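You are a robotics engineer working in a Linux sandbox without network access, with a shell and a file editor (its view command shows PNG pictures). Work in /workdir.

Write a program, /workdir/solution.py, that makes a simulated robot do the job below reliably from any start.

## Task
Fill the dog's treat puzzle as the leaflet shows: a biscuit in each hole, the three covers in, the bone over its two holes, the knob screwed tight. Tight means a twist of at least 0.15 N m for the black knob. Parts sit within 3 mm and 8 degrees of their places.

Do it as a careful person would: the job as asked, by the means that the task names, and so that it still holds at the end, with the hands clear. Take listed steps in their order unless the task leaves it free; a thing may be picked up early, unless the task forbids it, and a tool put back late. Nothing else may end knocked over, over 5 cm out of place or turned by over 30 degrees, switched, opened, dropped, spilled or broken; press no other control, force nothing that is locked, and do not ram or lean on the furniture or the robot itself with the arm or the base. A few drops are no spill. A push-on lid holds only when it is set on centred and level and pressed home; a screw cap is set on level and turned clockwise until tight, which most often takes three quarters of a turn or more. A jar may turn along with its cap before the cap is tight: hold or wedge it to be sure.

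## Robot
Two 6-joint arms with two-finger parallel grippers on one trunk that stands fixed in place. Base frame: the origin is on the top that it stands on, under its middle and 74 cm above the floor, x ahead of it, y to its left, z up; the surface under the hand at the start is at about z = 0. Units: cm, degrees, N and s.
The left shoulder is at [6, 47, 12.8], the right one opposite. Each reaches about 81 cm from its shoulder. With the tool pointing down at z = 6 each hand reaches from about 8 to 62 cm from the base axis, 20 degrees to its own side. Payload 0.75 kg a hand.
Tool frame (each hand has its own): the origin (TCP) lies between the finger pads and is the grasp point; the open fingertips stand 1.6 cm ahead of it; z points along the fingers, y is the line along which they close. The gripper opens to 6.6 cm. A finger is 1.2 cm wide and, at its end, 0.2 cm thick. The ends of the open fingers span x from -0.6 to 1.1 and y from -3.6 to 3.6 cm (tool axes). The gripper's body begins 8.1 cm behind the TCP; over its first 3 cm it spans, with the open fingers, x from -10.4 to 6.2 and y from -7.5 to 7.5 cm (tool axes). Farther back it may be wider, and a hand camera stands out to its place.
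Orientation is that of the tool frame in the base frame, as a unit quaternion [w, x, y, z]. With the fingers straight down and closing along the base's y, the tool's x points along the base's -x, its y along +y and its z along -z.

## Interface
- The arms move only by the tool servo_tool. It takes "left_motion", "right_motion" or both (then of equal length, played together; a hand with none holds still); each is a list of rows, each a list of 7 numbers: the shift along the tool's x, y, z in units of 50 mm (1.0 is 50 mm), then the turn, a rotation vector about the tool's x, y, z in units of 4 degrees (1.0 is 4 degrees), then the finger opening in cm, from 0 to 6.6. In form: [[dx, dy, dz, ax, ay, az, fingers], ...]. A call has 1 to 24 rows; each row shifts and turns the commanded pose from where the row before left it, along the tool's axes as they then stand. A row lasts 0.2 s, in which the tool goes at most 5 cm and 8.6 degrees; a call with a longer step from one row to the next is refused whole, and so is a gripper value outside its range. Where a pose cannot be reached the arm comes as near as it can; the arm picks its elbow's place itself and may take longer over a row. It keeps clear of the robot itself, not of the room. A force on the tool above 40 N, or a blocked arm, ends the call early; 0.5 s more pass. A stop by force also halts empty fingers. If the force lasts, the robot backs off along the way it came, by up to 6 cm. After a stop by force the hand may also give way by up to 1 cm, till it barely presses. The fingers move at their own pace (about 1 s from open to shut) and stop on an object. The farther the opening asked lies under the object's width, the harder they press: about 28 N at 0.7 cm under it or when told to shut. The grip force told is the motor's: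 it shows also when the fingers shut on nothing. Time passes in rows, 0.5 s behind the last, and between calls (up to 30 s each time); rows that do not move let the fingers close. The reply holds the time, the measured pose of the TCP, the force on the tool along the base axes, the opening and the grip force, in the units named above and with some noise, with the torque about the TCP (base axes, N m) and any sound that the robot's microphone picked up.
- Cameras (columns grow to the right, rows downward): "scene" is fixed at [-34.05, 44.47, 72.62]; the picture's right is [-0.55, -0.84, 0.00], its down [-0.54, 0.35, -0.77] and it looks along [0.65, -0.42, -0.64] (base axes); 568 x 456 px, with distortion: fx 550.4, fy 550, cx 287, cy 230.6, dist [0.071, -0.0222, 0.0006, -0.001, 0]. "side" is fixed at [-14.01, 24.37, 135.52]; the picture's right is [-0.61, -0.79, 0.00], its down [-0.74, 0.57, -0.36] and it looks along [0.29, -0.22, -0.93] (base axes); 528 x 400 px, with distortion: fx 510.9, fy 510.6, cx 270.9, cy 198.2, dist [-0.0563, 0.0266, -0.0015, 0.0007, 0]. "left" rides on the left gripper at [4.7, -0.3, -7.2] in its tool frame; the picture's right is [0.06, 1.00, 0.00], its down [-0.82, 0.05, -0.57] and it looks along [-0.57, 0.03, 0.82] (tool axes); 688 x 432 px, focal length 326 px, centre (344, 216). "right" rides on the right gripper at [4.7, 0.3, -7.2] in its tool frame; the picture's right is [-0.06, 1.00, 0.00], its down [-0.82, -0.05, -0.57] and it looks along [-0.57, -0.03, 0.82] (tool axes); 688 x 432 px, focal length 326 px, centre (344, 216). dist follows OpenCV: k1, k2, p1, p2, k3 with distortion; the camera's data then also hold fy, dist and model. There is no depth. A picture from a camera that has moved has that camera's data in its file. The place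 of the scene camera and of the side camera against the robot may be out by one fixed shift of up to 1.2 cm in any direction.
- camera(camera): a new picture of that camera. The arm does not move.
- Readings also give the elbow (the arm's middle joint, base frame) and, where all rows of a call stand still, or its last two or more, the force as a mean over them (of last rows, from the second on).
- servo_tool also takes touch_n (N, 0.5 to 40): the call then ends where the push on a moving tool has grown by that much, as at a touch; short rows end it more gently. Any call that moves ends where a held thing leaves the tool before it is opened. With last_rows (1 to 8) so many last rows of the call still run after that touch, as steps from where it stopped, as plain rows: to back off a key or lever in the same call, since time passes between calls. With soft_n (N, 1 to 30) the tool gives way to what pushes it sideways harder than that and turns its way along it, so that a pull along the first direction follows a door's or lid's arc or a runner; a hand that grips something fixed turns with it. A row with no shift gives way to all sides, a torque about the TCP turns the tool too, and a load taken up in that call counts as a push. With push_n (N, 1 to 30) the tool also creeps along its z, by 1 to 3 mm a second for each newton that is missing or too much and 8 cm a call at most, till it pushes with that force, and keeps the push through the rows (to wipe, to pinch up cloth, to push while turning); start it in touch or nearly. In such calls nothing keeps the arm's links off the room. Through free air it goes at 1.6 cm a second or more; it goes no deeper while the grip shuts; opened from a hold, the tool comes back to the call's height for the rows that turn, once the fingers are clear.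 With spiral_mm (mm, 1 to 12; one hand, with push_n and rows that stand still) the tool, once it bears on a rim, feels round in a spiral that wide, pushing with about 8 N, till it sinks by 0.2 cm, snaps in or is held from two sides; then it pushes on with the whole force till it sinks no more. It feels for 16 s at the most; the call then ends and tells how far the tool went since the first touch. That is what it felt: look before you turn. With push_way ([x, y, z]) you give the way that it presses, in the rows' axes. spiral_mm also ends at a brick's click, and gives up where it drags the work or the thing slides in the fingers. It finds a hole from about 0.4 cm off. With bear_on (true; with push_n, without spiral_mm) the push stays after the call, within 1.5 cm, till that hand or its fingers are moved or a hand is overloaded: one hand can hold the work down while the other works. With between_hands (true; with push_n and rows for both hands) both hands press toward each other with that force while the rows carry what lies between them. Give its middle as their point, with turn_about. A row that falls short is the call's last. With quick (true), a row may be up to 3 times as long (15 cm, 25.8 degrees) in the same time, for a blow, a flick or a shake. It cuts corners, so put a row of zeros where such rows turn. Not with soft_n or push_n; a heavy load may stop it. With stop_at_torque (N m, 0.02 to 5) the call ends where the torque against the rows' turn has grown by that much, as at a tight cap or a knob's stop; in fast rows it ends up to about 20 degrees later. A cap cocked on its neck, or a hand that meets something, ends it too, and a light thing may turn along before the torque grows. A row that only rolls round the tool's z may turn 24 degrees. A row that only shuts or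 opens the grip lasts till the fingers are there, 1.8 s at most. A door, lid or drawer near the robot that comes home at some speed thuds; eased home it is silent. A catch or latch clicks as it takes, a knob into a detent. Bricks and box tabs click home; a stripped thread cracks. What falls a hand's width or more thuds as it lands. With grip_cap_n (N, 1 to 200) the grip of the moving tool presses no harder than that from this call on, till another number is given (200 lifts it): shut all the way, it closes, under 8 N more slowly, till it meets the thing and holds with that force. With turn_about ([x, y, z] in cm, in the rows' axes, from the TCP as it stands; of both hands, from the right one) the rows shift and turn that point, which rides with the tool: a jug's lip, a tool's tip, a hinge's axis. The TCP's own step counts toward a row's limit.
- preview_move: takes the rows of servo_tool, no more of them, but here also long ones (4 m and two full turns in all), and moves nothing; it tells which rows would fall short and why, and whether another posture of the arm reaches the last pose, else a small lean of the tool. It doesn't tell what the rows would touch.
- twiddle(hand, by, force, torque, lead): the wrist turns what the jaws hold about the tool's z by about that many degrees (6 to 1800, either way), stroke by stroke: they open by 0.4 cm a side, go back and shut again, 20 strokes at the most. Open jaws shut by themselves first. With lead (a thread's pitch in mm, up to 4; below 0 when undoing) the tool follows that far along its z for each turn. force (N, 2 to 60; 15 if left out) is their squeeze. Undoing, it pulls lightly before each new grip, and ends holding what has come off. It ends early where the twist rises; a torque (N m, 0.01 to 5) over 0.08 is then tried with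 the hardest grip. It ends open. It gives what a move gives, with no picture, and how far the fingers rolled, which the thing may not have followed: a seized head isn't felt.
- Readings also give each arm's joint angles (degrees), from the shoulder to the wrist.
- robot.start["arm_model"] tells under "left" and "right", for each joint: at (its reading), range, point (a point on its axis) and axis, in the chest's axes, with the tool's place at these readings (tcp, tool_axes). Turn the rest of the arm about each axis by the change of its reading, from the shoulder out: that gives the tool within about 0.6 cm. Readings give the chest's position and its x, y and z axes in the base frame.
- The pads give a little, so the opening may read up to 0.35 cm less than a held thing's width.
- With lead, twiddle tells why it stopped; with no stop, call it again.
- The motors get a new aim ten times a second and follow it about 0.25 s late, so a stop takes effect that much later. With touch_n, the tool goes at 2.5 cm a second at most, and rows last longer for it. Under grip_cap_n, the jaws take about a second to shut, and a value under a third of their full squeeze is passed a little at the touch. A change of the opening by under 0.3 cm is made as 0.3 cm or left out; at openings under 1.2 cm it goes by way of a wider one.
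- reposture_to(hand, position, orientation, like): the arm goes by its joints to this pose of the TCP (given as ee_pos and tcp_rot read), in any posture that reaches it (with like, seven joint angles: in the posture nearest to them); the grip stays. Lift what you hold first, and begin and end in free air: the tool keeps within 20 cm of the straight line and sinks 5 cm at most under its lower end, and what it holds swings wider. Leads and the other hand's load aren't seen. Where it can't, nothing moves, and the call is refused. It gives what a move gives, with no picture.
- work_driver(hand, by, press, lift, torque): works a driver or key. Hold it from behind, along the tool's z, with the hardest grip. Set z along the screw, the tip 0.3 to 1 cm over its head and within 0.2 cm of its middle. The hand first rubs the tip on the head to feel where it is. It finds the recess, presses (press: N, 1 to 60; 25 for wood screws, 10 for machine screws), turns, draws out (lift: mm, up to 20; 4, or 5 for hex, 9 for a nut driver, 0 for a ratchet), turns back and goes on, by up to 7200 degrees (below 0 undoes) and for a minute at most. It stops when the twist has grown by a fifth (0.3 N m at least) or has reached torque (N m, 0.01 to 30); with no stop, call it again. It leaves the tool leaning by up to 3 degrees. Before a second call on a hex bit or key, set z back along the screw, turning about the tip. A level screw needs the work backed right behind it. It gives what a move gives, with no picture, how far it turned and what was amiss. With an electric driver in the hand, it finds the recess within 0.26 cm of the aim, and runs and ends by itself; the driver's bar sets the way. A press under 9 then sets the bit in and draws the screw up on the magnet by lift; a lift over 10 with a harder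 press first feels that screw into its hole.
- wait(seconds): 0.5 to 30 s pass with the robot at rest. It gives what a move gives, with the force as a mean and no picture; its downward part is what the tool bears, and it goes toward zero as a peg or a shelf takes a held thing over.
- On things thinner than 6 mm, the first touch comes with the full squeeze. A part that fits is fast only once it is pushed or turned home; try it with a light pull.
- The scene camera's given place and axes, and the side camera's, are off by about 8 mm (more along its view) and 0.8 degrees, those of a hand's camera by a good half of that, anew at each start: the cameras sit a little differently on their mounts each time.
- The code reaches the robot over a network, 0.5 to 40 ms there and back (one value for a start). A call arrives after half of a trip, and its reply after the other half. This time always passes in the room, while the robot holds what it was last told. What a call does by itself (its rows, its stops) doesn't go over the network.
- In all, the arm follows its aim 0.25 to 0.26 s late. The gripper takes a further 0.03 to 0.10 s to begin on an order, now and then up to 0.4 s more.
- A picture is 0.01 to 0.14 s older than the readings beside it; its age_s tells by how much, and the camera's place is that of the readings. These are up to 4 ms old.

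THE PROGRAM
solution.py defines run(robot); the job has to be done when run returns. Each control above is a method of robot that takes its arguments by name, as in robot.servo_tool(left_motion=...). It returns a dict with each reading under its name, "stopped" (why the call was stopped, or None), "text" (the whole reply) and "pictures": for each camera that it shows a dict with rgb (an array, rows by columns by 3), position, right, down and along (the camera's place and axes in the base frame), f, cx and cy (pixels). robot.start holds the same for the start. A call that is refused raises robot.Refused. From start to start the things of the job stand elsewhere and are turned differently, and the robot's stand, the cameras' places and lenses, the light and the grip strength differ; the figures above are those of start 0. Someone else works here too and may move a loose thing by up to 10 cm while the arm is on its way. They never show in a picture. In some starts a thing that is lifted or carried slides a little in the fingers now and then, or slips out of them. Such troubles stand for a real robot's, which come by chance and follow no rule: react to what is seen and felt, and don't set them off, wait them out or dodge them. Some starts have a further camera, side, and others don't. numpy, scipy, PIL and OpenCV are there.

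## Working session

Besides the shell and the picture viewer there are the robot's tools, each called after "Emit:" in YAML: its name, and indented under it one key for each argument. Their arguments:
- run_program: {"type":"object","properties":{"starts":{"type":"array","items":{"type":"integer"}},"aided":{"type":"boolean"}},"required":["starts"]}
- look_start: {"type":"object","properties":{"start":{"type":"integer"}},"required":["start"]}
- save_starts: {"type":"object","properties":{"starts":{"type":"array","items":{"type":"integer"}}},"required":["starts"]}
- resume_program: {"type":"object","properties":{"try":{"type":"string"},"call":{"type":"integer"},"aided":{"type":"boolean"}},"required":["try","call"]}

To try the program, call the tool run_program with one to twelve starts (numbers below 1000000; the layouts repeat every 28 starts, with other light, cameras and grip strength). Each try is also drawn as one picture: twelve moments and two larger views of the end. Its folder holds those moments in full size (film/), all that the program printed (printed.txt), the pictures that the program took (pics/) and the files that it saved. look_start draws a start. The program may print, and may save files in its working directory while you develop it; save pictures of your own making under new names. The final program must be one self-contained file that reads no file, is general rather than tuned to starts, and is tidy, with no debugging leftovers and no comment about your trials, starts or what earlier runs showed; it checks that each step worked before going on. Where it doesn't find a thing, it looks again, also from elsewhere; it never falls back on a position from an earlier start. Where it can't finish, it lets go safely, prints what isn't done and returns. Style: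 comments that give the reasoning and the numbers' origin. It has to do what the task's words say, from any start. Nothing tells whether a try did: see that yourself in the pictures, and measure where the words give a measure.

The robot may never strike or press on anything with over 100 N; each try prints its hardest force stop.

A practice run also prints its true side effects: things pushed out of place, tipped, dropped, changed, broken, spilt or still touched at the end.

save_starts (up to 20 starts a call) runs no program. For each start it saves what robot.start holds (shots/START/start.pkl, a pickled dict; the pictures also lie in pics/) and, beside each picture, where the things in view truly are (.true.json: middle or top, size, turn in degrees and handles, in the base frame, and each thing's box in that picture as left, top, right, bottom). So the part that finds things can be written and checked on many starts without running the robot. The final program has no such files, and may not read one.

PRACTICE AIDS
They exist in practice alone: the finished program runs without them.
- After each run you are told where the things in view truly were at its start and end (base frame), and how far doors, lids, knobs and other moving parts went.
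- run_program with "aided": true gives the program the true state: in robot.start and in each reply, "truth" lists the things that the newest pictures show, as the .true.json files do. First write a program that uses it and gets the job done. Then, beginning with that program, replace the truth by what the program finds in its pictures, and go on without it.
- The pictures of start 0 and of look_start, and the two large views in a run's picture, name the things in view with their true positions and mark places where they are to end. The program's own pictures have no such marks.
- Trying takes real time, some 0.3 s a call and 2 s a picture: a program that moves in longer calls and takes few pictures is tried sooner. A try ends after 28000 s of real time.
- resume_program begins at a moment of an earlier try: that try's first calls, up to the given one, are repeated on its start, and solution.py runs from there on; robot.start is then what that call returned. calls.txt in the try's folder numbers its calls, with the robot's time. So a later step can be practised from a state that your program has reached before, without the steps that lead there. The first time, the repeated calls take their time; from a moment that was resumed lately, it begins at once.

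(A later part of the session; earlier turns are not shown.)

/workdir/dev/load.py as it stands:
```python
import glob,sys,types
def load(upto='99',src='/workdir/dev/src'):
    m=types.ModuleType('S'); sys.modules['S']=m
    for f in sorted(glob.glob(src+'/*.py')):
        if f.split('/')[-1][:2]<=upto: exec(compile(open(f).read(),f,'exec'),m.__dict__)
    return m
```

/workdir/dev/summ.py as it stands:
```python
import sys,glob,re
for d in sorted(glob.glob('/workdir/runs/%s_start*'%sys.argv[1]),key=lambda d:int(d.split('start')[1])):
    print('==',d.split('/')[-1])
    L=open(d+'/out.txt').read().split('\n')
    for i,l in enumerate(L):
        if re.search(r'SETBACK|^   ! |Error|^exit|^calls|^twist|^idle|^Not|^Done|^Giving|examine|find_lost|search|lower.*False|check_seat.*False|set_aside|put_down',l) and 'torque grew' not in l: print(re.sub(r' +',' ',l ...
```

Emit:
run_program:
  starts: [300,301,302,303,304,305,306,307,308,309,310,311]
  aided: true

```text
start 300: the program ran to its end; ended at 613 s after 406 calls; force stops 0; side effects: none; picture: runs/039_start300/film.png
truly, at the start (base frame, cm): treat puzzle board middle [32.2, 3.7, 3.2], turned -93.0 degrees; round dog biscuit middle [12.2, 3.6, 0.8], turned -42.0 degrees; round dog biscuit middle [38.4, 25.9, 0.8], turned -39.0 degrees; round dog biscuit middle [47.8, 23.2, 0.8], turned -75.0 degrees; round dog biscuit middle [13.0, 25.2, 0.8], turned 57.0 degrees; round dog biscuit middle [32.0, 25.1, 0.8], turned -114.0 degrees; round cover middle [45.0, -19.5, 1.7], turned -54.0 degrees; square cover middle [30.9, -34.7, 1.7], turned 76.0 degrees; triangle cover middle [21.7, -26.7, 1.7], turned -26.0 degrees; wooden bone middle [34.0, 44.8, 0.8], turned -44.0 degrees; black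 knob middle [15.5, -6.9, 1.1], turned 54.0 degrees; leaflet middle [64.2, 10.4, 13.3], turned -88.0 degrees
truly, at the end (base frame, cm): treat puzzle board middle [32.2, 3.8, 3.2], turned -93.0 degrees; round dog biscuit middle [26.8, -5.1, 1.8], turned 10.0 degrees; round dog biscuit middle [28.0, 4.0, 1.8], turned -73.0 degrees; round dog biscuit middle [36.9, -1.3, 1.8], turned -116.0 degrees; round dog biscuit middle [37.4, 8.4, 1.8], turned 70.0 degrees; round dog biscuit middle [28.5, 13.1, 1.8], turned -131.0 degrees; round cover middle [28.4, 13.1, 4.4], turned -27.0 degrees; square cover middle [27.9, 3.9, 4.4], turned 87.0 degrees; triangle cover middle [26.7, -4.7, 4.4], turned 27.0 degrees; wooden bone middle [37.2, 3.4, 4.3], turned -93.0 degrees; black knob middle [37.1, 3.5, 6.1], turned 61.0 degrees; leaflet middle [64.2, 10.4, 13.3], turned -88.0 degrees

start 301: the program ran to its end; ended at 790 s after 489 calls; force stops 0; side effects: none; picture: runs/039_start301/film.png
truly, at the start (base frame, cm): treat puzzle board middle [22.3, -5.2, 3.2], turned 169.0 degrees; round dog biscuit middle [35.1, 11.2, 0.8], turned 110.0 degrees; round dog biscuit middle [41.9, 8.1, 0.8], turned -100.0 degrees; round dog biscuit middle [22.4, 13.3, 0.8], turned -109.0 degrees; round dog biscuit middle [41.3, 35.3, 0.8], turned -58.0 degrees; round dog biscuit middle [18.3, 32.6, 0.8], turned 140.0 degrees; round cover middle [28.9, -31.3, 1.7], turned 122.0 degrees; square cover middle [42.4, -36.4, 1.7], turned -146.0 degrees; triangle cover middle [25.3, -47.8, 1.7], turned 71.0 degrees; wooden bone middle [33.2, 23.9, 0.8], turned 39.0 degrees; black knob middle [12.6, -21.3, 1.1], turned 149.0 degrees; leaflet middle [59.1, -10.1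, 13.3], turned -91.0 degrees
truly, at the end (base frame, cm): treat puzzle board middle [22.2, -5.4, 3.2], turned 168.0 degrees; round dog biscuit middle [25.8, -11.2, 1.8], turned 97.0 degrees; round dog biscuit middle [32.0, -3.0, 1.8], turned -112.0 degrees; round dog biscuit middle [23.0, -1.3, 1.8], turned -107.0 degrees; round dog biscuit middle [16.4, -9.3, 1.8], turned 17.0 degrees; round cover middle [32.1, -3.1, 4.4], turned 151.0 degrees; square cover middle [23.0, -1.3, 4.4], turned -102.0 degrees; triangle cover middle [14.0, 0.8, 4.4], turned 168.0 degrees; wooden bone middle [21.1, -10.3, 4.3], turned -12.0 degrees; black knob middle [21.2, -10.3, 6.1], turned 127.0 degrees; leaflet middle [59.1, -10.1, 13.3], turned -91.0 degrees

start 302: the program ran to its end; ended at 644 s after 428 calls; force stops 0; side effects: none; picture: runs/039_start302/film.png
truly, at the start (base frame, cm): treat puzzle board middle [29.0, 0.2, 3.2], turned 179.0 degrees; round dog biscuit middle [9.2, 33.4, 0.8], turned -105.0 degrees; round dog biscuit middle [47.4, 22.8, 0.8], turned -96.0 degrees; round dog biscuit middle [34.2, 19.8, 0.8], turned 74.0 degrees; round dog biscuit middle [21.7, 22.1, 0.8], turned 147.0 degrees; round dog biscuit middle [27.7, 25.5, 0.8], turned 91.0 degrees; round cover middle [39.2, -18.5, 1.7], turned 157.0 degrees; square cover middle [21.7, -19.0, 1.7], turned -53.0 degrees; triangle cover middle [20.2, -35.1, 1.7], turned 19.0 degrees; wooden bone middle [33.9, 40.8, 0.8], turned -48.0 degrees; black knob middle [12.7, -21.1, 1.1], turned -83.0 degrees; leaflet middle [62.4, 10.9, 13.3], turned -91.0 degrees
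truly, at the end (base frame, cm): treat puzzle board middle [28.9, -0.1, 3.2], turned 178.0 degrees; round dog biscuit middle [24.0, -4.9, 1.8], turned -18.0 degrees; round dog biscuit middle [33.5, -5.3, 1.8], turned -163.0 degrees; round dog biscuit middle [38.2, 3.8, 1.8], turned 62.0 degrees; round dog biscuit middle [28.9, 4.1, 1.8], turned 130.0 degrees; round dog biscuit middle [19.9, 5.1, 1.8], turned 57.0 degrees; round cover middle [38.2, 3.8, 4.4], turned 174.0 degrees; square cover middle [29.0, 4.1, 4.4], turned -94.0 degrees; triangle cover middle [19.4, 5.3, 4.4], turned 58.0 degrees; wooden bone middle [28.7, -5.0, 4.3], turned -2.0 degrees; black knob middle [28.7, -5.1, 6.1], turned -118.0 degrees; leaflet middle [62.4, 10.9, 13.3], turned -91.0 degrees

start 303: the program ran to its end; ended at 623 s after 432 calls; force stops 0; side effects: none; picture: runs/039_start303/film.png
truly, at the start (base frame, cm): treat puzzle board middle [28.6, 2.9, 3.2], turned -96.0 degrees; round dog biscuit middle [23.7, 22.4, 0.8], turned -157.0 degrees; round dog biscuit middle [29.8, 32.1, 0.8], turned -96.0 degrees; round dog biscuit middle [27.9, 43.0, 0.8], turned 6.0 degrees; round dog biscuit middle [36.5, 21.6, 0.8], turned 11.0 degrees; round dog biscuit middle [18.0, 27.0, 0.8], turned 23.0 degrees; round cover middle [44.4, -13.1, 1.7], turned 5.0 degrees; square cover middle [24.4, -23.7, 1.7], turned -36.0 degrees; triangle cover middle [34.1, -32.3, 1.7], turned 172.0 degrees; wooden bone middle [43.3, 37.6, 0.8], turned -10.0 degrees; black knob middle [9.5, 3.0, 1.1], turned -20.0 degrees; leaflet middle [62.6, 5.9, 13.3], turned -82.0 degrees
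truly, at the end (base frame, cm): treat puzzle board middle [28.6, 2.9, 3.2], turned -96.0 degrees; round dog biscuit middle [24.5, 3.5, 1.8], turned -171.0 degrees; round dog biscuit middle [34.1, 7.4, 1.8], turned -120.0 degrees; round dog biscuit middle [25.4, 12.5, 1.8], turned -45.0 degrees; round dog biscuit middle [22.9, -5.8, 1.8], turned -10.0 degrees; round dog biscuit middle [33.1, -2.2, 1.8], turned 22.0 degrees; round cover middle [25.4, 12.5, 4.4], turned 39.0 degrees; square cover middle [24.4, 3.3, 4.4], turned -6.0 degrees; triangle cover middle [23.4, -5.7, 4.4], turned -96.0 degrees; wooden bone middle [33.6, 2.4, 4.3], turned -96.0 degrees; black knob middle [33.6, 2.4, 6.1], turned -118.0 degrees

start 304: the program ran to its end; ended at 646 s after 429 calls; force stops 0; side effects: none; picture: runs/039_start304/film.png
truly, at the start (base frame, cm): treat puzzle board middle [23.1, -3.1, 3.2], turned 88.0 degrees; round dog biscuit middle [35.8, 16.8, 0.8], turned 110.0 degrees; round dog biscuit middle [4.6, 26.9, 0.8], turned 177.0 degrees; round dog biscuit middle [-1.1, 9.5, 0.8], turned -162.0 degrees; round dog biscuit middle [26.7, 26.2, 0.8], turned -49.0 degrees; round dog biscuit middle [40.9, 22.0, 0.8], turned 160.0 degrees; round cover middle [22.1, -27.8, 1.7], turned 132.0 degrees; square cover middle [28.5, -36.3, 1.7], turned 6.0 degrees; triangle cover middle [34.3, -25.0, 1.7], turned 180.0 degrees; wooden bone middle [25.7, 36.8, 0.8], turned -12.0 degrees; black knob middle [21.7, -44.0, 1.1], turned -20.0 degrees; leaflet middle [57.0, -6.7, 13.3], turned -94.0 degrees
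truly, at the end (base frame, cm): treat puzzle board middle [23.1, -3.1, 3.2], turned 88.0 degrees; round dog biscuit middle [27.1, -12.3, 1.8], turned 90.0 degrees; round dog biscuit middle [18.0, -7.7, 1.8], turned -175.0 degrees; round dog biscuit middle [18.3, 1.8, 1.8], turned 34.0 degrees; round dog biscuit middle [28.2, 6.1, 1.8], turned -73.0 degrees; round cover middle [26.9, -12.5, 4.4], turned 141.0 degrees; square cover middle [27.2, -3.3, 4.4], turned 88.0 degrees; triangle cover middle [28.4, 5.5, 4.4], turned -152.0 degrees; wooden bone middle [18.1, -3.0, 4.3], turned -92.0 degrees; black knob middle [18.1, -3.0, 6.1], turned 19.0 degrees; leaflet middle [57.0, -6.7, 13.3], turned -94.0 degrees

start 305: the program ran to its end; ended at 848 s after 496 calls; force stops 0; side effects: none; picture: runs/039_start305/film.png
truly, at the start (base frame, cm): treat puzzle board middle [23.4, -10.4, 3.2], turned -87.0 degrees; round dog biscuit middle [43.1, -2.8, 0.8], turned 137.0 degrees; round dog biscuit middle [7.2, 4.1, 0.8], turned 90.0 degrees; round dog biscuit middle [6.8, -13.6, 0.8], turned 125.0 degrees; round dog biscuit middle [13.6, 18.1, 0.8], turned 87.0 degrees; round dog biscuit middle [20.8, 12.7, 0.8], turned -30.0 degrees; round cover middle [32.0, -33.6, 1.7], turned 145.0 degrees; square cover middle [39.0, -53.0, 1.7], turned 0.0 degrees; triangle cover middle [12.8, -34.6, 1.7], turned 32.0 degrees; wooden bone middle [34.1, 24.4, 0.8], turned 21.0 degrees; black knob middle [30.4, -43.6, 1.1], turned 172.0 degrees
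truly, at the end (base frame, cm): treat puzzle board middle [23.4, -10.5, 3.2], turned -87.0 degrees; round dog biscuit middle [19.0, -19.9, 1.8], turned 39.0 degrees; round dog biscuit middle [28.5, -14.9, 1.8], turned 169.0 degrees; round dog biscuit middle [19.2, -10.6, 1.8], turned 84.0 degrees; round dog biscuit middle [18.6, -1.4, 1.8], turned 92.0 degrees; round dog biscuit middle [28.2, -5.4, 1.8], turned -30.0 degrees; round cover middle [18.7, -1.4, 4.4], turned -172.0 degrees; square cover middle [19.2, -10.7, 4.4], turned 93.0 degrees; triangle cover middle [18.9, -19.5, 4.4], turned 34.0 degrees; wooden bone middle [28.3, -10.1, 4.3], turned -87.0 degrees; black knob middle [28.4, -10.2, 6.1], turned -156.0 degrees; leaflet middle [57.3, -4.0, 13.3], turned -88.0 degrees

start 306: the program ran to its end; ended at 1009 s after 595 calls; force stops 0; side effects: none; picture: runs/039_start306/film.png
truly, at the start (base frame, cm): treat puzzle board middle [35.5, 6.6, 3.2], turned 98.0 degrees; round dog biscuit middle [18.9, 2.6, 0.8], turned -42.0 degrees; round dog biscuit middle [12.6, 34.2, 0.8], turned 111.0 degrees; round dog biscuit middle [18.4, 28.8, 0.8], turned -175.0 degrees; round dog biscuit middle [12.7, -1.7, 0.8], turned 155.0 degrees; round dog biscuit middle [34.9, 25.2, 0.8], turned 174.0 degrees; round cover middle [44.1, -19.6, 1.7], turned 38.0 degrees; square cover middle [33.9, -15.6, 1.7], turned -100.0 degrees; triangle cover middle [15.8, -27.5, 1.7], turned -56.0 degrees; wooden bone middle [34.0, 43.4, 0.8], turned -15.0 degrees; black knob middle [51.8, -20.3, 1.1], turned -28.0 degrees; leaflet middle [61.2, 10.9, 13.3], turned -89.0 degrees
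truly, at the end (base frame, cm): treat puzzle board middle [35.4, 6.7, 3.2], turned 97.0 degrees; round dog biscuit middle [31.0, 1.3, 1.8], turned -66.0 degrees; round dog biscuit middle [29.8, 10.7, 1.8], turned 121.0 degrees; round dog biscuit middle [39.5, 7.2, 1.8], turned -167.0 degrees; round dog biscuit middle [40.6, -1.9, 1.8], turned 93.0 degrees; round dog biscuit middle [39.0, 16.4, 1.8], turned 172.0 degrees; round cover middle [40.7, -1.9, 4.4], turned 46.0 degrees; square cover middle [39.6, 7.3, 4.4], turned -83.0 degrees; triangle cover middle [39.2, 16.0, 4.4], turned -143.0 degrees; wooden bone middle [30.4, 6.1, 4.3], turned -83.0 degrees; black knob middle [30.4, 6.0, 6.1], turned -8.0 degrees; leaflet middle [61.2, 10.9, 13.3], turned -89.0 degrees

start 307: the program ran to its end; ended at 808 s after 513 calls; force stops 0; side effects: none; picture: runs/039_start307/film.png
truly, at the start (base frame, cm): treat puzzle board middle [26.9, 3.2, 3.2], turned -29.0 degrees; round dog biscuit middle [35.1, 36.0, 0.8], turned 112.0 degrees; round dog biscuit middle [26.2, 25.5, 0.8], turned 155.0 degrees; round dog biscuit middle [41.6, 27.7, 0.8], turned -170.0 degrees; round dog biscuit middle [15.3, 29.3, 0.8], turned 161.0 degrees; round dog biscuit middle [8.0, 29.8, 0.8], turned 11.0 degrees; round cover middle [17.9, -20.8, 1.7], turned -3.0 degrees; square cover middle [27.3, -18.1, 1.7], turned 121.0 degrees; triangle cover middle [36.7, -32.6, 1.7], turned 137.0 degrees; wooden bone middle [45.2, 43.3, 0.8], turned -119.0 degrees; black knob middle [27.4, -39.8, 1.1], turned 121.0 degrees; leaflet middle [59.7, 5.2, 13.3], turned -80.0 degrees
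truly, at the end (base frame, cm): treat puzzle board middle [26.9, 3.3, 3.2], turned -29.0 degrees; round dog biscuit middle [25.0, 10.0, 1.8], turned 61.0 degrees; round dog biscuit middle [16.8, 4.0, 1.8], turned 126.0 degrees; round dog biscuit middle [33.5, 5.4, 1.8], turned 160.0 degrees; round dog biscuit middle [32.6, -5.4, 1.8], turned 155.0 degrees; round dog biscuit middle [24.8, -0.4, 1.8], turned 32.0 degrees; round cover middle [16.9, 4.1, 4.4], turned 12.0 degrees; square cover middle [24.8, -0.5, 4.4], turned 151.0 degrees; triangle cover middle [32.9, -5.8, 4.4], turned -148.0 degrees; wooden bone middle [29.4, 7.6, 4.3], turned 151.0 degrees; black knob middle [29.3, 7.6, 6.1], turned 141.0 degrees

start 308: the program ran to its end; ended at 608 s after 420 calls; force stops 0; side effects: none; picture: runs/039_start308/film.png
truly, at the start (base frame, cm): treat puzzle board middle [32.6, 2.9, 3.2], turned -102.0 degrees; round dog biscuit middle [52.0, 29.4, 0.8], turned -111.0 degrees; round dog biscuit middle [13.4, 14.2, 0.8], turned -65.0 degrees; round dog biscuit middle [18.0, 32.0, 0.8], turned 168.0 degrees; round dog biscuit middle [44.4, 29.8, 0.8], turned 33.0 degrees; round dog biscuit middle [10.6, 27.5, 0.8], turned -10.0 degrees; round cover middle [43.6, -20.2, 1.7], turned 164.0 degrees; square cover middle [17.7, -19.0, 1.7], turned -106.0 degrees; triangle cover middle [27.4, -31.3, 1.7], turned 42.0 degrees; wooden bone middle [31.7, 25.9, 0.8], turned 176.0 degrees; black knob middle [12.5, 2.5, 1.1], turned 104.0 degrees; leaflet middle [61.4, -9.8, 13.3], turned -81.0 degrees
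truly, at the end (base frame, cm): treat puzzle board middle [32.6, 2.9, 3.2], turned -102.0 degrees; round dog biscuit middle [38.4, 6.6, 1.8], turned -145.0 degrees; round dog biscuit middle [30.5, 12.8, 1.8], turned -40.0 degrees; round dog biscuit middle [26.0, -5.1, 1.8], turned 141.0 degrees; round dog biscuit middle [36.4, -2.9, 1.8], turned 5.0 degrees; round dog biscuit middle [28.5, 3.8, 1.8], turned 10.0 degrees; round cover middle [30.4, 12.7, 4.4], turned -169.0 degrees; square cover middle [28.5, 3.8, 4.4], turned -102.0 degrees; triangle cover middle [25.8, -4.7, 4.4], turned 18.0 degrees; wooden bone middle [37.5, 1.8, 4.3], turned 77.0 degrees; black knob middle [37.5, 1.8, 6.1], turned 51.0 degrees; leaflet middle [61.4, -9.8, 13.3], turned -81.0 degrees

start 309: the program ran to its end; ended at 714 s after 462 calls; force stops 0; side effects: none; picture: runs/039_start309/film.png
truly, at the start (base frame, cm): treat puzzle board middle [20.2, 2.6, 3.2], turned -96.0 degrees; round dog biscuit middle [29.6, 30.2, 0.8], turned 17.0 degrees; round dog biscuit middle [28.6, 39.8, 0.8], turned 0.0 degrees; round dog biscuit middle [18.4, 42.2, 0.8], turned 154.0 degrees; round dog biscuit middle [16.8, 28.6, 0.8], turned 98.0 degrees; round dog biscuit middle [32.6, 45.5, 0.8], turned -79.0 degrees; round cover middle [42.8, -15.6, 1.7], turned -157.0 degrees; square cover middle [27.6, -22.0, 1.7], turned 19.0 degrees; triangle cover middle [21.6, -34.0, 1.7], turned -177.0 degrees; wooden bone middle [57.6, 33.1, 0.8], turned 169.0 degrees; black knob middle [37.0, 9.3, 1.1], turned 130.0 degrees; leaflet middle [61.3, -0.3, 13.3], turned -96.0 degrees
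truly, at the end (base frame, cm): treat puzzle board middle [20.2, 2.6, 3.2], turned -96.0 degrees; round dog biscuit middle [14.6, -6.1, 1.8], turned -28.0 degrees; round dog biscuit middle [25.6, 6.8, 1.8], turned -49.0 degrees; round dog biscuit middle [24.5, -2.7, 1.8], turned 134.0 degrees; round dog biscuit middle [15.9, 2.9, 1.8], turned 81.0 degrees; round dog biscuit middle [16.9, 12.1, 1.8], turned -145.0 degrees; round cover middle [17.0, 12.1, 4.4], turned -113.0 degrees; square cover middle [16.0, 3.0, 4.4], turned 85.0 degrees; triangle cover middle [14.9, -6.1, 4.4], turned -96.0 degrees; wooden bone middle [25.1, 2.1, 4.3], turned 84.0 degrees; black knob middle [25.1, 2.1, 6.1], turned 156.0 degrees

start 310: the program ran to its end; ended at 608 s after 418 calls; force stops 0; side effects: none; picture: runs/039_start310/film.png
truly, at the start (base frame, cm): treat puzzle board middle [30.1, -4.7, 3.2], turned -92.0 degrees; round dog biscuit middle [28.8, 23.9, 0.8], turned -12.0 degrees; round dog biscuit middle [48.7, 8.1, 0.8], turned 5.0 degrees; round dog biscuit middle [38.1, 30.3, 0.8], turned -153.0 degrees; round dog biscuit middle [40.9, 24.5, 0.8], turned 82.0 degrees; round dog biscuit middle [30.2, 30.9, 0.8], turned 111.0 degrees; round cover middle [44.6, -28.8, 1.7], turned 179.0 degrees; square cover middle [29.4, -39.4, 1.7], turned 56.0 degrees; triangle cover middle [6.2, -18.1, 1.7], turned -61.0 degrees; wooden bone middle [16.0, 24.9, 0.8], turned -47.0 degrees; black knob middle [22.6, -27.0, 1.1], turned -138.0 degrees; leaflet middle [64.0, -5.6, 13.3], turned -86.0 degrees
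truly, at the end (base frame, cm): treat puzzle board middle [30.0, -4.8, 3.2], turned -92.0 degrees; round dog biscuit middle [26.3, 4.5, 1.8], turned -28.0 degrees; round dog biscuit middle [34.9, -9.7, 1.8], turned -29.0 degrees; round dog biscuit middle [25.9, -4.6, 1.8], turned 72.0 degrees; round cover middle [26.2, 4.5, 4.4], turned -144.0 degrees; square cover middle [25.9, -4.6, 4.4], turned 88.0 degrees; triangle cover middle [25.4, -13.8, 4.4], turned -92.0 degrees; wooden bone middle [35.0, -5.1, 4.3], turned -93.0 degrees; black knob middle [35.0, -5.0, 6.1], turned -157.0 degrees

start 311: the program ran to its end; ended at 676 s after 457 calls; force stops 0; side effects: none; picture: runs/039_start311/film.png
truly, at the start (base frame, cm): treat puzzle board middle [34.6, -4.2, 3.2], turned -74.0 degrees; round dog biscuit middle [12.5, 33.5, 0.8], turned -122.0 degrees; round dog biscuit middle [36.0, 15.6, 0.8], turned 160.0 degrees; round dog biscuit middle [11.8, 15.4, 0.8], turned 9.0 degrees; round dog biscuit middle [25.4, 18.8, 0.8], turned -56.0 degrees; round dog biscuit middle [24.6, 32.7, 0.8], turned -16.0 degrees; round cover middle [28.9, -30.6, 1.7], turned -170.0 degrees; square cover middle [34.1, -44.8, 1.7], turned 164.0 degrees; triangle cover middle [15.3, -16.3, 1.7], turned 56.0 degrees; wooden bone middle [37.5, 22.8, 0.8], turned 179.0 degrees; black knob middle [42.1, -31.2, 1.1], turned -71.0 degrees; leaflet middle [63.6, -14.1, 13.3], turned -92.0 degrees
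truly, at the end (base frame, cm): treat puzzle board middle [29.4, -9.1, 3.2], turned -74.0 degrees; round dog biscuit middle [35.4, -12.6, 1.8], turned -28.0 degrees; round dog biscuit middle [22.9, -1.5, 1.8], turned 149.0 degrees; round dog biscuit middle [27.1, -19.4, 1.8], turned -21.0 degrees; round dog biscuit middle [32.7, -3.1, 1.8], turned -76.0 degrees; round dog biscuit middle [25.4, -10.3, 1.8], turned -49.0 degrees; round cover middle [22.9, -1.4, 4.4], turned -145.0 degrees; square cover middle [25.3, -10.4, 4.4], turned -165.0 degrees; triangle cover middle [27.0, -18.9, 4.4], turned 45.0 degrees; wooden bone middle [34.2, -7.8, 4.3], turned 105.0 degrees; black knob middle [34.2, -7.8, 6.1], turned -60.0 degrees; leaflet middle [63.6, -14.1, 13.3], turned -92.0 degrees
```

```bash
cd /workdir/dev; python summ.py 039 | cut -c1-170 | awk '/^==/{n=0}{if(n++<22)print}'
```

```text
== 039_start300
#187 t255 search square cover [31.92 3.92 3.55]
Done: all parts sit in their places and the knob is tight.
calls 406 pics 81 wall 1016 cpu 27
== 039_start301
#147 SETBACK in sight: the biscuit is not where it was
#149 t204 search biscuit [22.11 -5.22 3.53]
#244 t338 search triangle cover [22.15 -5.25 3.58]
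Done: all parts sit in their places and the knob is tight.
calls 489 pics 112 wall 1207 cpu 32
== 039_start302
#220 t271 search triangle cover [29.29 0.37 3.55]
Done: all parts sit in their places and the knob is tight.
calls 428 pics 88 wall 1045 cpu 29
== 039_start303
 ! call 265 servo_tool stopped in row 4 (left hand): the held thing left the tool; the commanded pose is now the measured one
#265 SETBACK in take: the left arm was stopped: stopped in row 4 (left hand): the held thing left the tool; the commanded pose is now the measured one
#267 t326 find_lost 
#267 t326 search bone [43.81 37.29 11.5 ]
#269 t328 examine bone [41.99 38.45 0.8 ] 0
Done: all parts sit in their places and the knob is tight.
calls 432 pics 85 wall 1025 cpu 31
== 039_start304
Done: all parts sit in their places and the knob is tight.
calls 429 pics 81 wall 1060 cpu 28
== 039_start305
#144 SETBACK in take: there is no room to grip the biscuit this way
#144 t213 find_lost 
#144 t213 search biscuit [6.35 4.06 0.15]
#149 t251 examine biscuit [6.63 4.36 0.8 ] 0
#155 SETBACK in take: there is no room to grip the biscuit this way
#155 t268 find_lost 
#155 t268 search biscuit [6.27 4. 0. ]
#160 t308 examine biscuit [6.62 4.4 0.8 ] 0
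#215 t371 search square cover [ 22.48 -10.44 3.43]
Done: all parts sit in their places and the knob is tight.
calls 496 pics 114 wall 1337 cpu 93
== 039_start306
#227 t291 search triangle cover [35.3 7.16 3.47]
#403 t671 put_down R [10.00 1.00 0.00|-120.0 0.0]
Done: all parts sit in their places and the knob is tight.
calls 595 pics 144 wall 1429 cpu 39
== 039_start307
#220 t276 search triangle cover [27.22 3.18 3.51]
 ! call 288 servo_tool stopped in row 4 (left hand): the held thing left the tool; the commanded pose is now the measured one
#288 SETBACK in take: the left arm was stopped: stopped in row 4 (left hand): the held thing left the tool; the commanded pose is now the measured one
#290 t384 find_lost 
#290 t384 search bone [46.07 43.42 11.11]
#292 t387 examine bone [44.21 42.92 0.8 ] 0
#326 t423 search knob [27.17 3.2 3.53]
Done: all parts sit in their places and the knob is tight.
calls 513 pics 118 wall 1263 cpu 40
== 039_start308
Done: all parts sit in their places and the knob is tight.
calls 420 pics 83 wall 1003 cpu 29
== 039_start309
#44 SETBACK in sight: the biscuit is not where it was
#187 t248 search square cover [19.73 2.51 3.51]
#309 check_seat _ knob -> False 
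#309 SETBACK in put_in: the knob does not sit right
#309 t390 find_lost 
#309 t390 search knob [24.62 2.09 6.07]
#311 t395 examine knob [23.57 1.29 4.3 ] 0
#315 t400 examine knob [29.97 2.64 0.8 ] 0
#317 t402 examine knob [26.9 2.68 4.3 ] 0
#321 SETBACK in sight: the knob is not where it was
#321 t409 find_lost 
#321 t409 search knob [28.82 3.59 4.62]
#323 t412 examine knob [23.3 1.3 4.3] 0
#328 SETBACK in take: there is no room to grip the knob this way
 ! call 329 servo_tool None ["right hand out of reach, approached as far as the arm can: row 16 (row 16: the arm would meet the robot's body; short by 0.1 cm and 3.0 degr
#329 SETBACK in take: the right arm was stopped: out of reach
 ! call 333 servo_tool None ["right hand out of reach, approached as far as the arm can: row 1 (row 1: the arm would meet the robot's body; short by 3.2 cm and 2.0 degree
#333 SETBACK in take: the right arm was stopped: out of reach
 ! call 337 servo_tool None ["left hand out of reach, approached as far as the arm can: row 5 (row 5: the arm would meet the robot's body; short by 1.1 cm and 4.0 degrees
#337 SETBACK in take: the left arm was stopped: out of reach
Done: all parts sit in their places and the knob is tight.
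== 039_start310
Done: all parts sit in their places and the knob is tight.
calls 418 pics 82 wall 1004 cpu 27
== 039_start311
#169 t240 put_down L [10.00 -1.00 0.00|50.0 0.0]
#238 t320 search square cover [29.3 -9.08 3.54]
Done: all parts sit in their places and the knob is tight.
calls 457 pics 93 wall 1091 cpu 31
```

```bash
cd /workdir/dev; awk -F'[# ]' '$2>=294 && $2<=375' ../runs/039_start309/out.txt | grep -v -E 'settle|wind_back' | cut -c1-200 | head -90; python lib.py 039.309:309,311,317,321
```

```text
#294     measure_hold _ -> True hold [ 0.35 -0.    2.5 ] axis [ -0.65  -0.1  -57.3 ] at [24.47 1.97 8.54|-16.4 0.5] [([24.9, 1.9, 9.5], 113.0, 0)]
#294     track_board _ -> True [19.59 2.62 3.66|-96.0 0.3]
#299     measure_hold _ -> True hold [ 0.35 -0.    2.49] axis [ -0.7   -0.11 -57.3 ] at [24.67 2.14 7.27|-15.6 0.5] [([25.1, 2.1, 8.3], 114.0, 1)]
#299     track_board _ -> True [19.60 2.67 3.67|-96.0 0.4]
#303     lower L [ 0.35 -0.    2.49] [24.56  2.15  5.98] -> True 3 calls miss [-0.06  0.06 -0.1 ] F [  4.9 -10.9  -1.1]
#304     measure_hold _ -> True hold [ 0.36 -0.01  2.5 ] axis [ -0.76  -0.07 -57.29] at [24.62 2.09 6.07|-15.5 0.5] [([25.1, 2.1, 7.1], 114.0, 1)]
#304     track_board _ -> True [19.69 2.53 3.41|-95.9 0.3]
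#304    insert L knob _ -> True 
#306    fingers 4.20 -> None gap 4.20
#309     track_board _ -> True [19.69 2.57 3.50|-96.1 0.3]
#309     seat_miss _ knob -> fit[-0.01 -0.08 0.11|0.0 2.0] s0.15 n14 
#309    check_seat _ knob -> False 
#309 SETBACK in put_in: the knob does not sit right
#309 t390 find_lost 
#309 t390  search knob [24.62  2.09  6.07]
#311     track_board _ -> True [19.63 2.60 3.49|-96.2 0.2]
#311 t395   examine knob [23.57  1.29  4.3 ] 0
#313      track_board _ -> True [19.65 2.60 3.50|-96.0 0.3]
#313      seat_miss _ knob -> fit[-0.11 -0.02 -0.01|0.0 0.3] s0.21 n19 
#313      locate_fallen knob [23.54  1.5   4.3 ] -> None cpu 0.2
#315     track_board _ -> True [19.70 2.58 3.57|-96.1 0.2]
#315 t400   examine knob [29.97  2.64  0.8 ] 0
#317      track_board _ -> True [19.74 2.59 3.54|-96.1 0.0]
#317      locate_fallen knob [29.89  2.35  0.8 ] -> None cpu 0.2
#317      locate_fallen knob [27.01  4.    4.3 ] -> None cpu 0.2
#317 t402   examine knob [26.9   2.68  4.3 ] 0
#319      track_board _ -> True [19.68 2.58 3.54|-96.1 0.2]
#319      seat_miss _ knob -> fit[-0.07 0.13 0.21|0.0 1.7] s0.27 n25 
#319      locate_fallen knob [29.23  2.8   4.3 ] -> None cpu 0.2
#319      locate_fallen knob [26.94  3.16  4.3 ] -> [28.82 3.59 4.62|-6.5 98.1] cpu 0.2
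#319    new knob [28.82 3.59 4.62|-6.5 98.1]
#319   plan_fetch knob -> (knob[28.82 3.59 4.62|-6.5 98.1] move(28.6 left tilt -78 turn 0)None False) cpu 0.3
#319 t404 take L knob[28.82 3.59 4.62|-6.5 98.1] [1.42 0.00 1.36|0.0 102.0]
#321 SETBACK in sight: the knob is not where it was
#321 t409 find_lost 
#321 t409  search knob [28.82  3.59  4.62]
#323     track_board _ -> True [19.67 2.60 3.55|-96.1 0.2]
#323 t412   examine knob [23.3  1.3  4.3] 0
#325      track_board _ -> True [19.67 2.59 3.50|-96.0 0.3]
#325      seat_miss _ knob -> fit[0.02 -0.06 -0.25|-0.0 1.6] s0.17 n16 
#325      locate_fallen knob [23.6  1.5  4.3] -> [24.18 1.91 5.45|-0.9 40.6] cpu 0.2
#325    new knob [24.18 1.91 5.45|-0.9 40.6]
#325   plan_fetch knob -> (knob[24.18 1.91 5.45|-0.9 40.6] move(1.2 right tilt 0 turn 100)[24.64 2.06 5.12|-96.0 0.3] True) cpu 0.2
#325 t414 take R knob[24.18 1.91 5.45|-0.9 40.6] [0.10 0.28 2.54|0.0 180.0]
#328    sight R knob[24.18 1.91 5.45|-0.9 40.6] 2.00 -> None 
#328 SETBACK in take: there is no room to grip the knob this way
#328   plan_fetch knob -> (knob[24.54 1.95 5.70|-0.5 52.0] move(3.3 right tilt 0 turn 190)[24.64 2.06 5.12|-96.0 0.3] True) cpu 0.3
#328 t424 take R knob[24.54 1.95 5.70|-0.5 52.0] [0.30 0.00 2.54|0.0 180.0]
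#329 SETBACK in take: the right arm was stopped: out of reach
#329   plan_fetch knob -> (knob[24.54 1.95 5.70|-0.5 52.0] move(3.4 right tilt 8 turn 10)[24.64 2.06 5.12|-96.0 0.3] True) cpu 0.2
#329 t429 take R knob[24.54 1.95 5.70|-0.5 52.0] [-0.10 0.00 2.62|180.0 172.0]
#333 SETBACK in take: the right arm was stopped: out of reach
#333   plan_fetch knob -> (knob[24.54 1.95 5.70|-0.5 52.0] move(3.4 left tilt 8 turn 210)[24.64 2.06 5.12|-96.0 0.3] True) cpu 0.2
#333 t438 take L knob[24.54 1.95 5.70|-0.5 52.0] [-0.10 0.00 2.62|180.0 172.0]
#337 SETBACK in take: the left arm was stopped: out of reach
#337   plan_fetch knob -> (knob[24.54 1.95 5.70|-0.5 52.0] move(3.4 left tilt -8 turn 30)[24.64 2.06 5.12|-96.0 0.3] True) cpu 0.2
#337 t452 take L knob[24.54 1.95 5.70|-0.5 52.0] [0.49 0.00 2.54|0.0 172.0]
#340    sight L knob[24.54 1.95 5.70|-0.5 52.0] 2.00 -> None 
#342    sight L knob[24.33 2.09 5.99|-0.6 54.7] 0.80 -> None 
#346    fingers 0 200 -> None gap 3.08
#348 t469 put_in L knob _
#348 t469  line_up L knob _
#350     measure_hold _ -> True hold [0.23 0.   2.46] axis [  6.79   0.49 -56.89] at [24.72 2.32 8.50|-66.3 5.9] [([25.2, 2.2, 9.5], -83.0, 7)]
#350     track_board _ -> True [19.69 2.59 3.47|-96.1 0.2]
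#353     measure_hold _ -> True hold [0.23 0.   2.47] axis [  6.63   0.48 -56.91] at [24.57 2.08 7.02|-67.0 0.2] [([25.0, 2.0, 8.1], -84.0, 3)]
#353     track_board _ -> True [19.65 2.68 3.63|-96.1 0.0]
#357     lower L [0.23 0.   2.47] [24.62  2.15  5.91] -> True 2 calls miss [-0.06  0.   -0.1 ] F [ 4.5 -7.1  1.9]
#358     measure_hold _ -> True hold [0.06 0.01 2.51] axis [ 11.43   0.28 -56.15] at [24.75 1.99 5.95|-67.1 5.5] [([25.1, 2.1, 7.1], -84.0, 5)]
#358     track_board _ -> True [19.65 2.63 3.53|-96.0 0.2]
#358    insert L knob _ -> True 
#360    fingers 4.20 -> None gap 4.18
#363     track_board _ -> True [19.71 2.59 3.47|-96.0 0.1]
#363     seat_miss _ knob -> fit[-0.00 -0.02 0.03|-0.0 0.5] s0.89 n81 
#363    check_seat _ knob -> True 
#363 t488 tighten 
#373    fingers 0 200 -> None gap 3.10
```

View /workdir/view/m1.png

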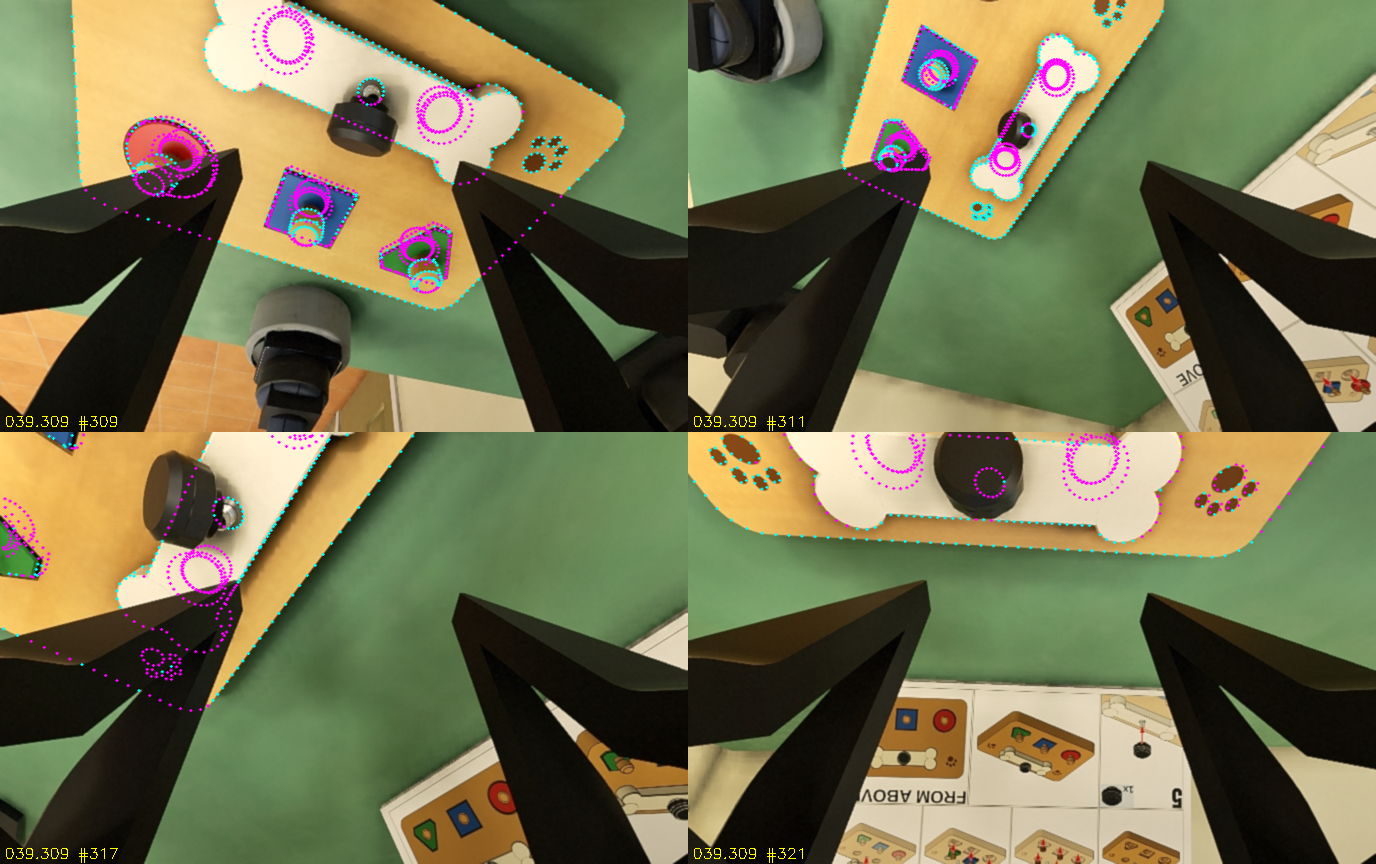

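```bash
cd /workdir/dev; cat > c2.py <<'E'
import pickle,sys,glob,re,numpy as np
np.set_printoptions(precision=2,suppress=True,linewidth=200)
for d in sorted(glob.glob('/workdir/runs/039_*')+glob.glob('/workdir/runs/034_*')):
    L=open(d+'/out.txt').read().split('\n'); st,log=pickle.load(open(d+'/rec.pkl','rb'))
    for i,l in enumerate(L):
        m=re.match(r'#(\d+) +insert (\w) knob _ -> (\w+)',l)
        if not m: continue
        n=int(m[1]); side={'L':'left','R':'right'}[m[2]]
        low=[x for x in L[:i] if 'lower' in x][-1]
        def tr(n): return [(t['centre'],t['tilt']) for t in log[n-1][2].get('truth',[]) if 'knob' in t['name']]
        nxt=next(k for k in range(n+1,len(log)) if log[k-1][0]=='camera')
        a,b,c=[log[k-1][2] for k in (n-1,n+1,n+2)]
        P=lambda r:np.array(r[side+'_ee_pos'])
        print(d[-8:],n,m[3],low.split('->')[1][:60],'|',tr(n),tr(nxt),'stroke d',P(b)-P(a),'F',b[side+'_force'],'open d',P(c)-P(b),b['stopped'] and 'STOP')
E
python c2.py
```

```text
start103 404 True  True 3 calls miss [-0.01 -0.   -0.02] F [-0.4  1.3  6.5] | [([24.2, -5.7, 6.9], 0)] [([24.2, -5.7, 6.9], 0)] stroke d [ 0.09 -0.31 -0.03] F [-0.3, -0.8, 0.0] open d [0.   0.01 0.01] None
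_start13 414 True  True 2 calls miss [ 0.03  0.   -0.12] F [0.9 1.  6.4] | [([25.5, -9.1, 6.9], 0)] [([25.5, -9.1, 6.9], 0)] stroke d [ 0.06 -0.17 -0.04] F [2.5, 1.6, -1.4] open d [ 0.   -0.04  0.  ] None
_start31 370 True  True 5 calls miss [-0.03  0.18 -0.1 ] F [-3.9 -6.2  5.2] | [([39.4, -2.9, 6.9], 0)] [([39.4, -3.1, 6.9], 0)] stroke d [ 0.09 -0.28 -0.11] F [-14.9, -19.7, 9.4] open d [ 0.26  0.37 -0.82] None
_start93 313 True  True 5 calls miss [-0.06  0.01 -0.13] F [ 6.8 12.5  5.7] | [([37.2, 6.4, 6.9], 0)] [([37.2, 6.4, 6.9], 0)] stroke d [-0.1   0.11  0.05] F [-8.5, -19.7, 1.9] open d [-0.01  0.08 -0.77] None
_start95 296 True  True 2 calls miss [-0.03  0.05 -0.03] F [2.7 4.  2. ] | [([33.1, -7.7, 7.0], 3)] [([33.1, -7.6, 6.9], 0)] stroke d [0.11 0.1  0.32] F [-5.4, -8.8, -0.4] open d [ 0.05 -0.01  0.01] None
_start97 381 True  True 2 calls miss [-0.   -0.08 -0.16] F [-0.3  4.5  8.6] | [([25.5, -9.1, 6.9], 0)] [([25.5, -9.1, 6.9], 0)] stroke d [ 0.13 -0.44 -0.02] F [2.8, 4.3, 2.0] open d [ 0.02  0.13 -0.02] None
start300 300 True  True 5 calls miss [-0.04 -0.1  -0.07] F [ 0.9 -4.5  2.5] | [([37.2, 3.5, 6.9], 0)] [([37.2, 3.4, 6.9], 0)] stroke d [-0.42  0.13 -0.06] F [-3.9, 4.3, 1.6] open d [-0.02  0.06 -0.06] None
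start301 393 True  True 2 calls miss [-0.   -0.03 -0.12] F [0.3 1.  6.3] | [([21.4, -10.1, 6.9], 0)] [([21.4, -10.1, 6.9], 0)] stroke d [ 0.23 -0.64 -0.01] F [4.0, 6.4, 0.8] open d [0.02 0.06 0.02] None
start302 326 True  True 2 calls miss [-0.01  0.01 -0.09] F [2.3 3.2 5.5] | [([29.0, -4.8, 6.9], 0)] [([29.0, -4.8, 6.9], 0)] stroke d [ 0.08 -0.27 -0.02] F [1.4, 1.6, -4.1] open d [-0.1  -0.04  0.01] None
start303 335 True  True 4 calls miss [-0.03 -0.14 -0.04] F [ 6.5 -7.5  5.8] | [([33.6, 2.4, 6.9], 0)] [([33.6, 2.4, 6.9], 0)] stroke d [-0.49  0.1   0.  ] F [-2.7, 4.7, 4.0] open d [-0.01  0.01  0.  ] None
start304 332 True  True 2 calls miss [ 0.06 -0.02 -0.05] F [0.3 2.7 6.2] | [([18.1, -2.9, 6.9], 0)] [([18.1, -2.9, 6.9], 0)] stroke d [ 0.11 -0.31 -0.04] F [0.2, -1.8, -2.8] open d [-0.01 -0.1   0.02] None
start305 395 True  True 3 calls miss [-0.11  0.04  0.07] F [0.5 3.1 5.5] | [([28.4, -10.1, 6.9], 0)] [([28.4, -10.1, 6.9], 0)] stroke d [ 0.14 -0.48 -0.05] F [1.5, 1.4, 2.1] open d [0.05 0.12 0.  ] None
start306 490 True  True 2 calls miss [-0.02  0.02 -0.07] F [ 5.8 11.5  2.2] | [([30.5, 5.9, 6.9], 0)] [([30.5, 5.9, 6.9], 0)] stroke d [ 0.12 -0.14  0.02] F [-8.8, -20.4, -6.6] open d [ 0.   -0.01  0.37] None
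start307 415 True  True 3 calls miss [ 0.01 -0.08 -0.09] F [-1.8 -6.4 -2.5] | [([29.3, 7.6, 6.9], 0)] [([29.3, 7.6, 6.9], 0)] stroke d [-0.01  0.16  0.07] F [-4.7, -18.3, -3.2] open d [0.03 0.05 0.07] None
start308 299 False  True 5 calls miss [-0.04  0.01 -0.15] F [ 7.3 -9.4  7.5] | [([37.5, 1.7, 7.0], 6)] [([37.5, 2.0, 9.1], 1)] stroke d [ 0.04 -0.06  0.67] F [-9.0, 12.7, -1.9] open d [ 0.04 -0.08  0.83] None
start308 318 True  True 5 calls miss [ 0.04 -0.04 -0.11] F [  9.7 -12.7   4.2] | [([37.5, 1.8, 6.9], 0)] [([37.5, 1.8, 6.9], 0)] stroke d [-0.22 -0.03  0.13] F [-1.5, 1.6, 7.1] open d [-0.13  0.21 -0.59] None
start309 304 True  True 3 calls miss [-0.06  0.06 -0.1 ] F [  4.9 -10.9  -1.1] | [([25.1, 2.1, 7.1], 1)] [([23.9, 2.1, 6.6], 54)] stroke d [-0.72  0.58  0.36] F [1.6, -3.8, -1.4] open d [0.01 0.   0.01] None
start309 358 True  True 2 calls miss [-0.06  0.   -0.1 ] F [ 4.5 -7.1  1.9] | [([25.1, 2.1, 7.1], 5)] [([25.1, 2.0, 6.9], 0)] stroke d [-0.53  0.34  0.04] F [4.2, -14.3, -1.0] open d [0.   0.   0.01] None
start310 312 True  True 2 calls miss [-0.07  0.   -0.1 ] F [5.3 4.7 2.3] | [([35.1, -4.8, 7.0], 3)] [([35.1, -4.8, 6.9], 0)] stroke d [ 0.08 -0.38 -0.12] F [-7.1, -10.0, -5.4] open d [ 0.05  0.05 -0.01] None
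start311 354 True  True 2 calls miss [-0.05  0.03 -0.16] F [ 5.   3.6 12.3] | [([34.4, -7.5, 6.9], 0)] [([34.4, -7.5, 6.9], 0)] stroke d [ 0.04 -0.39 -0.05] F [-1.1, -4.1, -0.7] open d [-0.22 -0.03 -0.02] None
```

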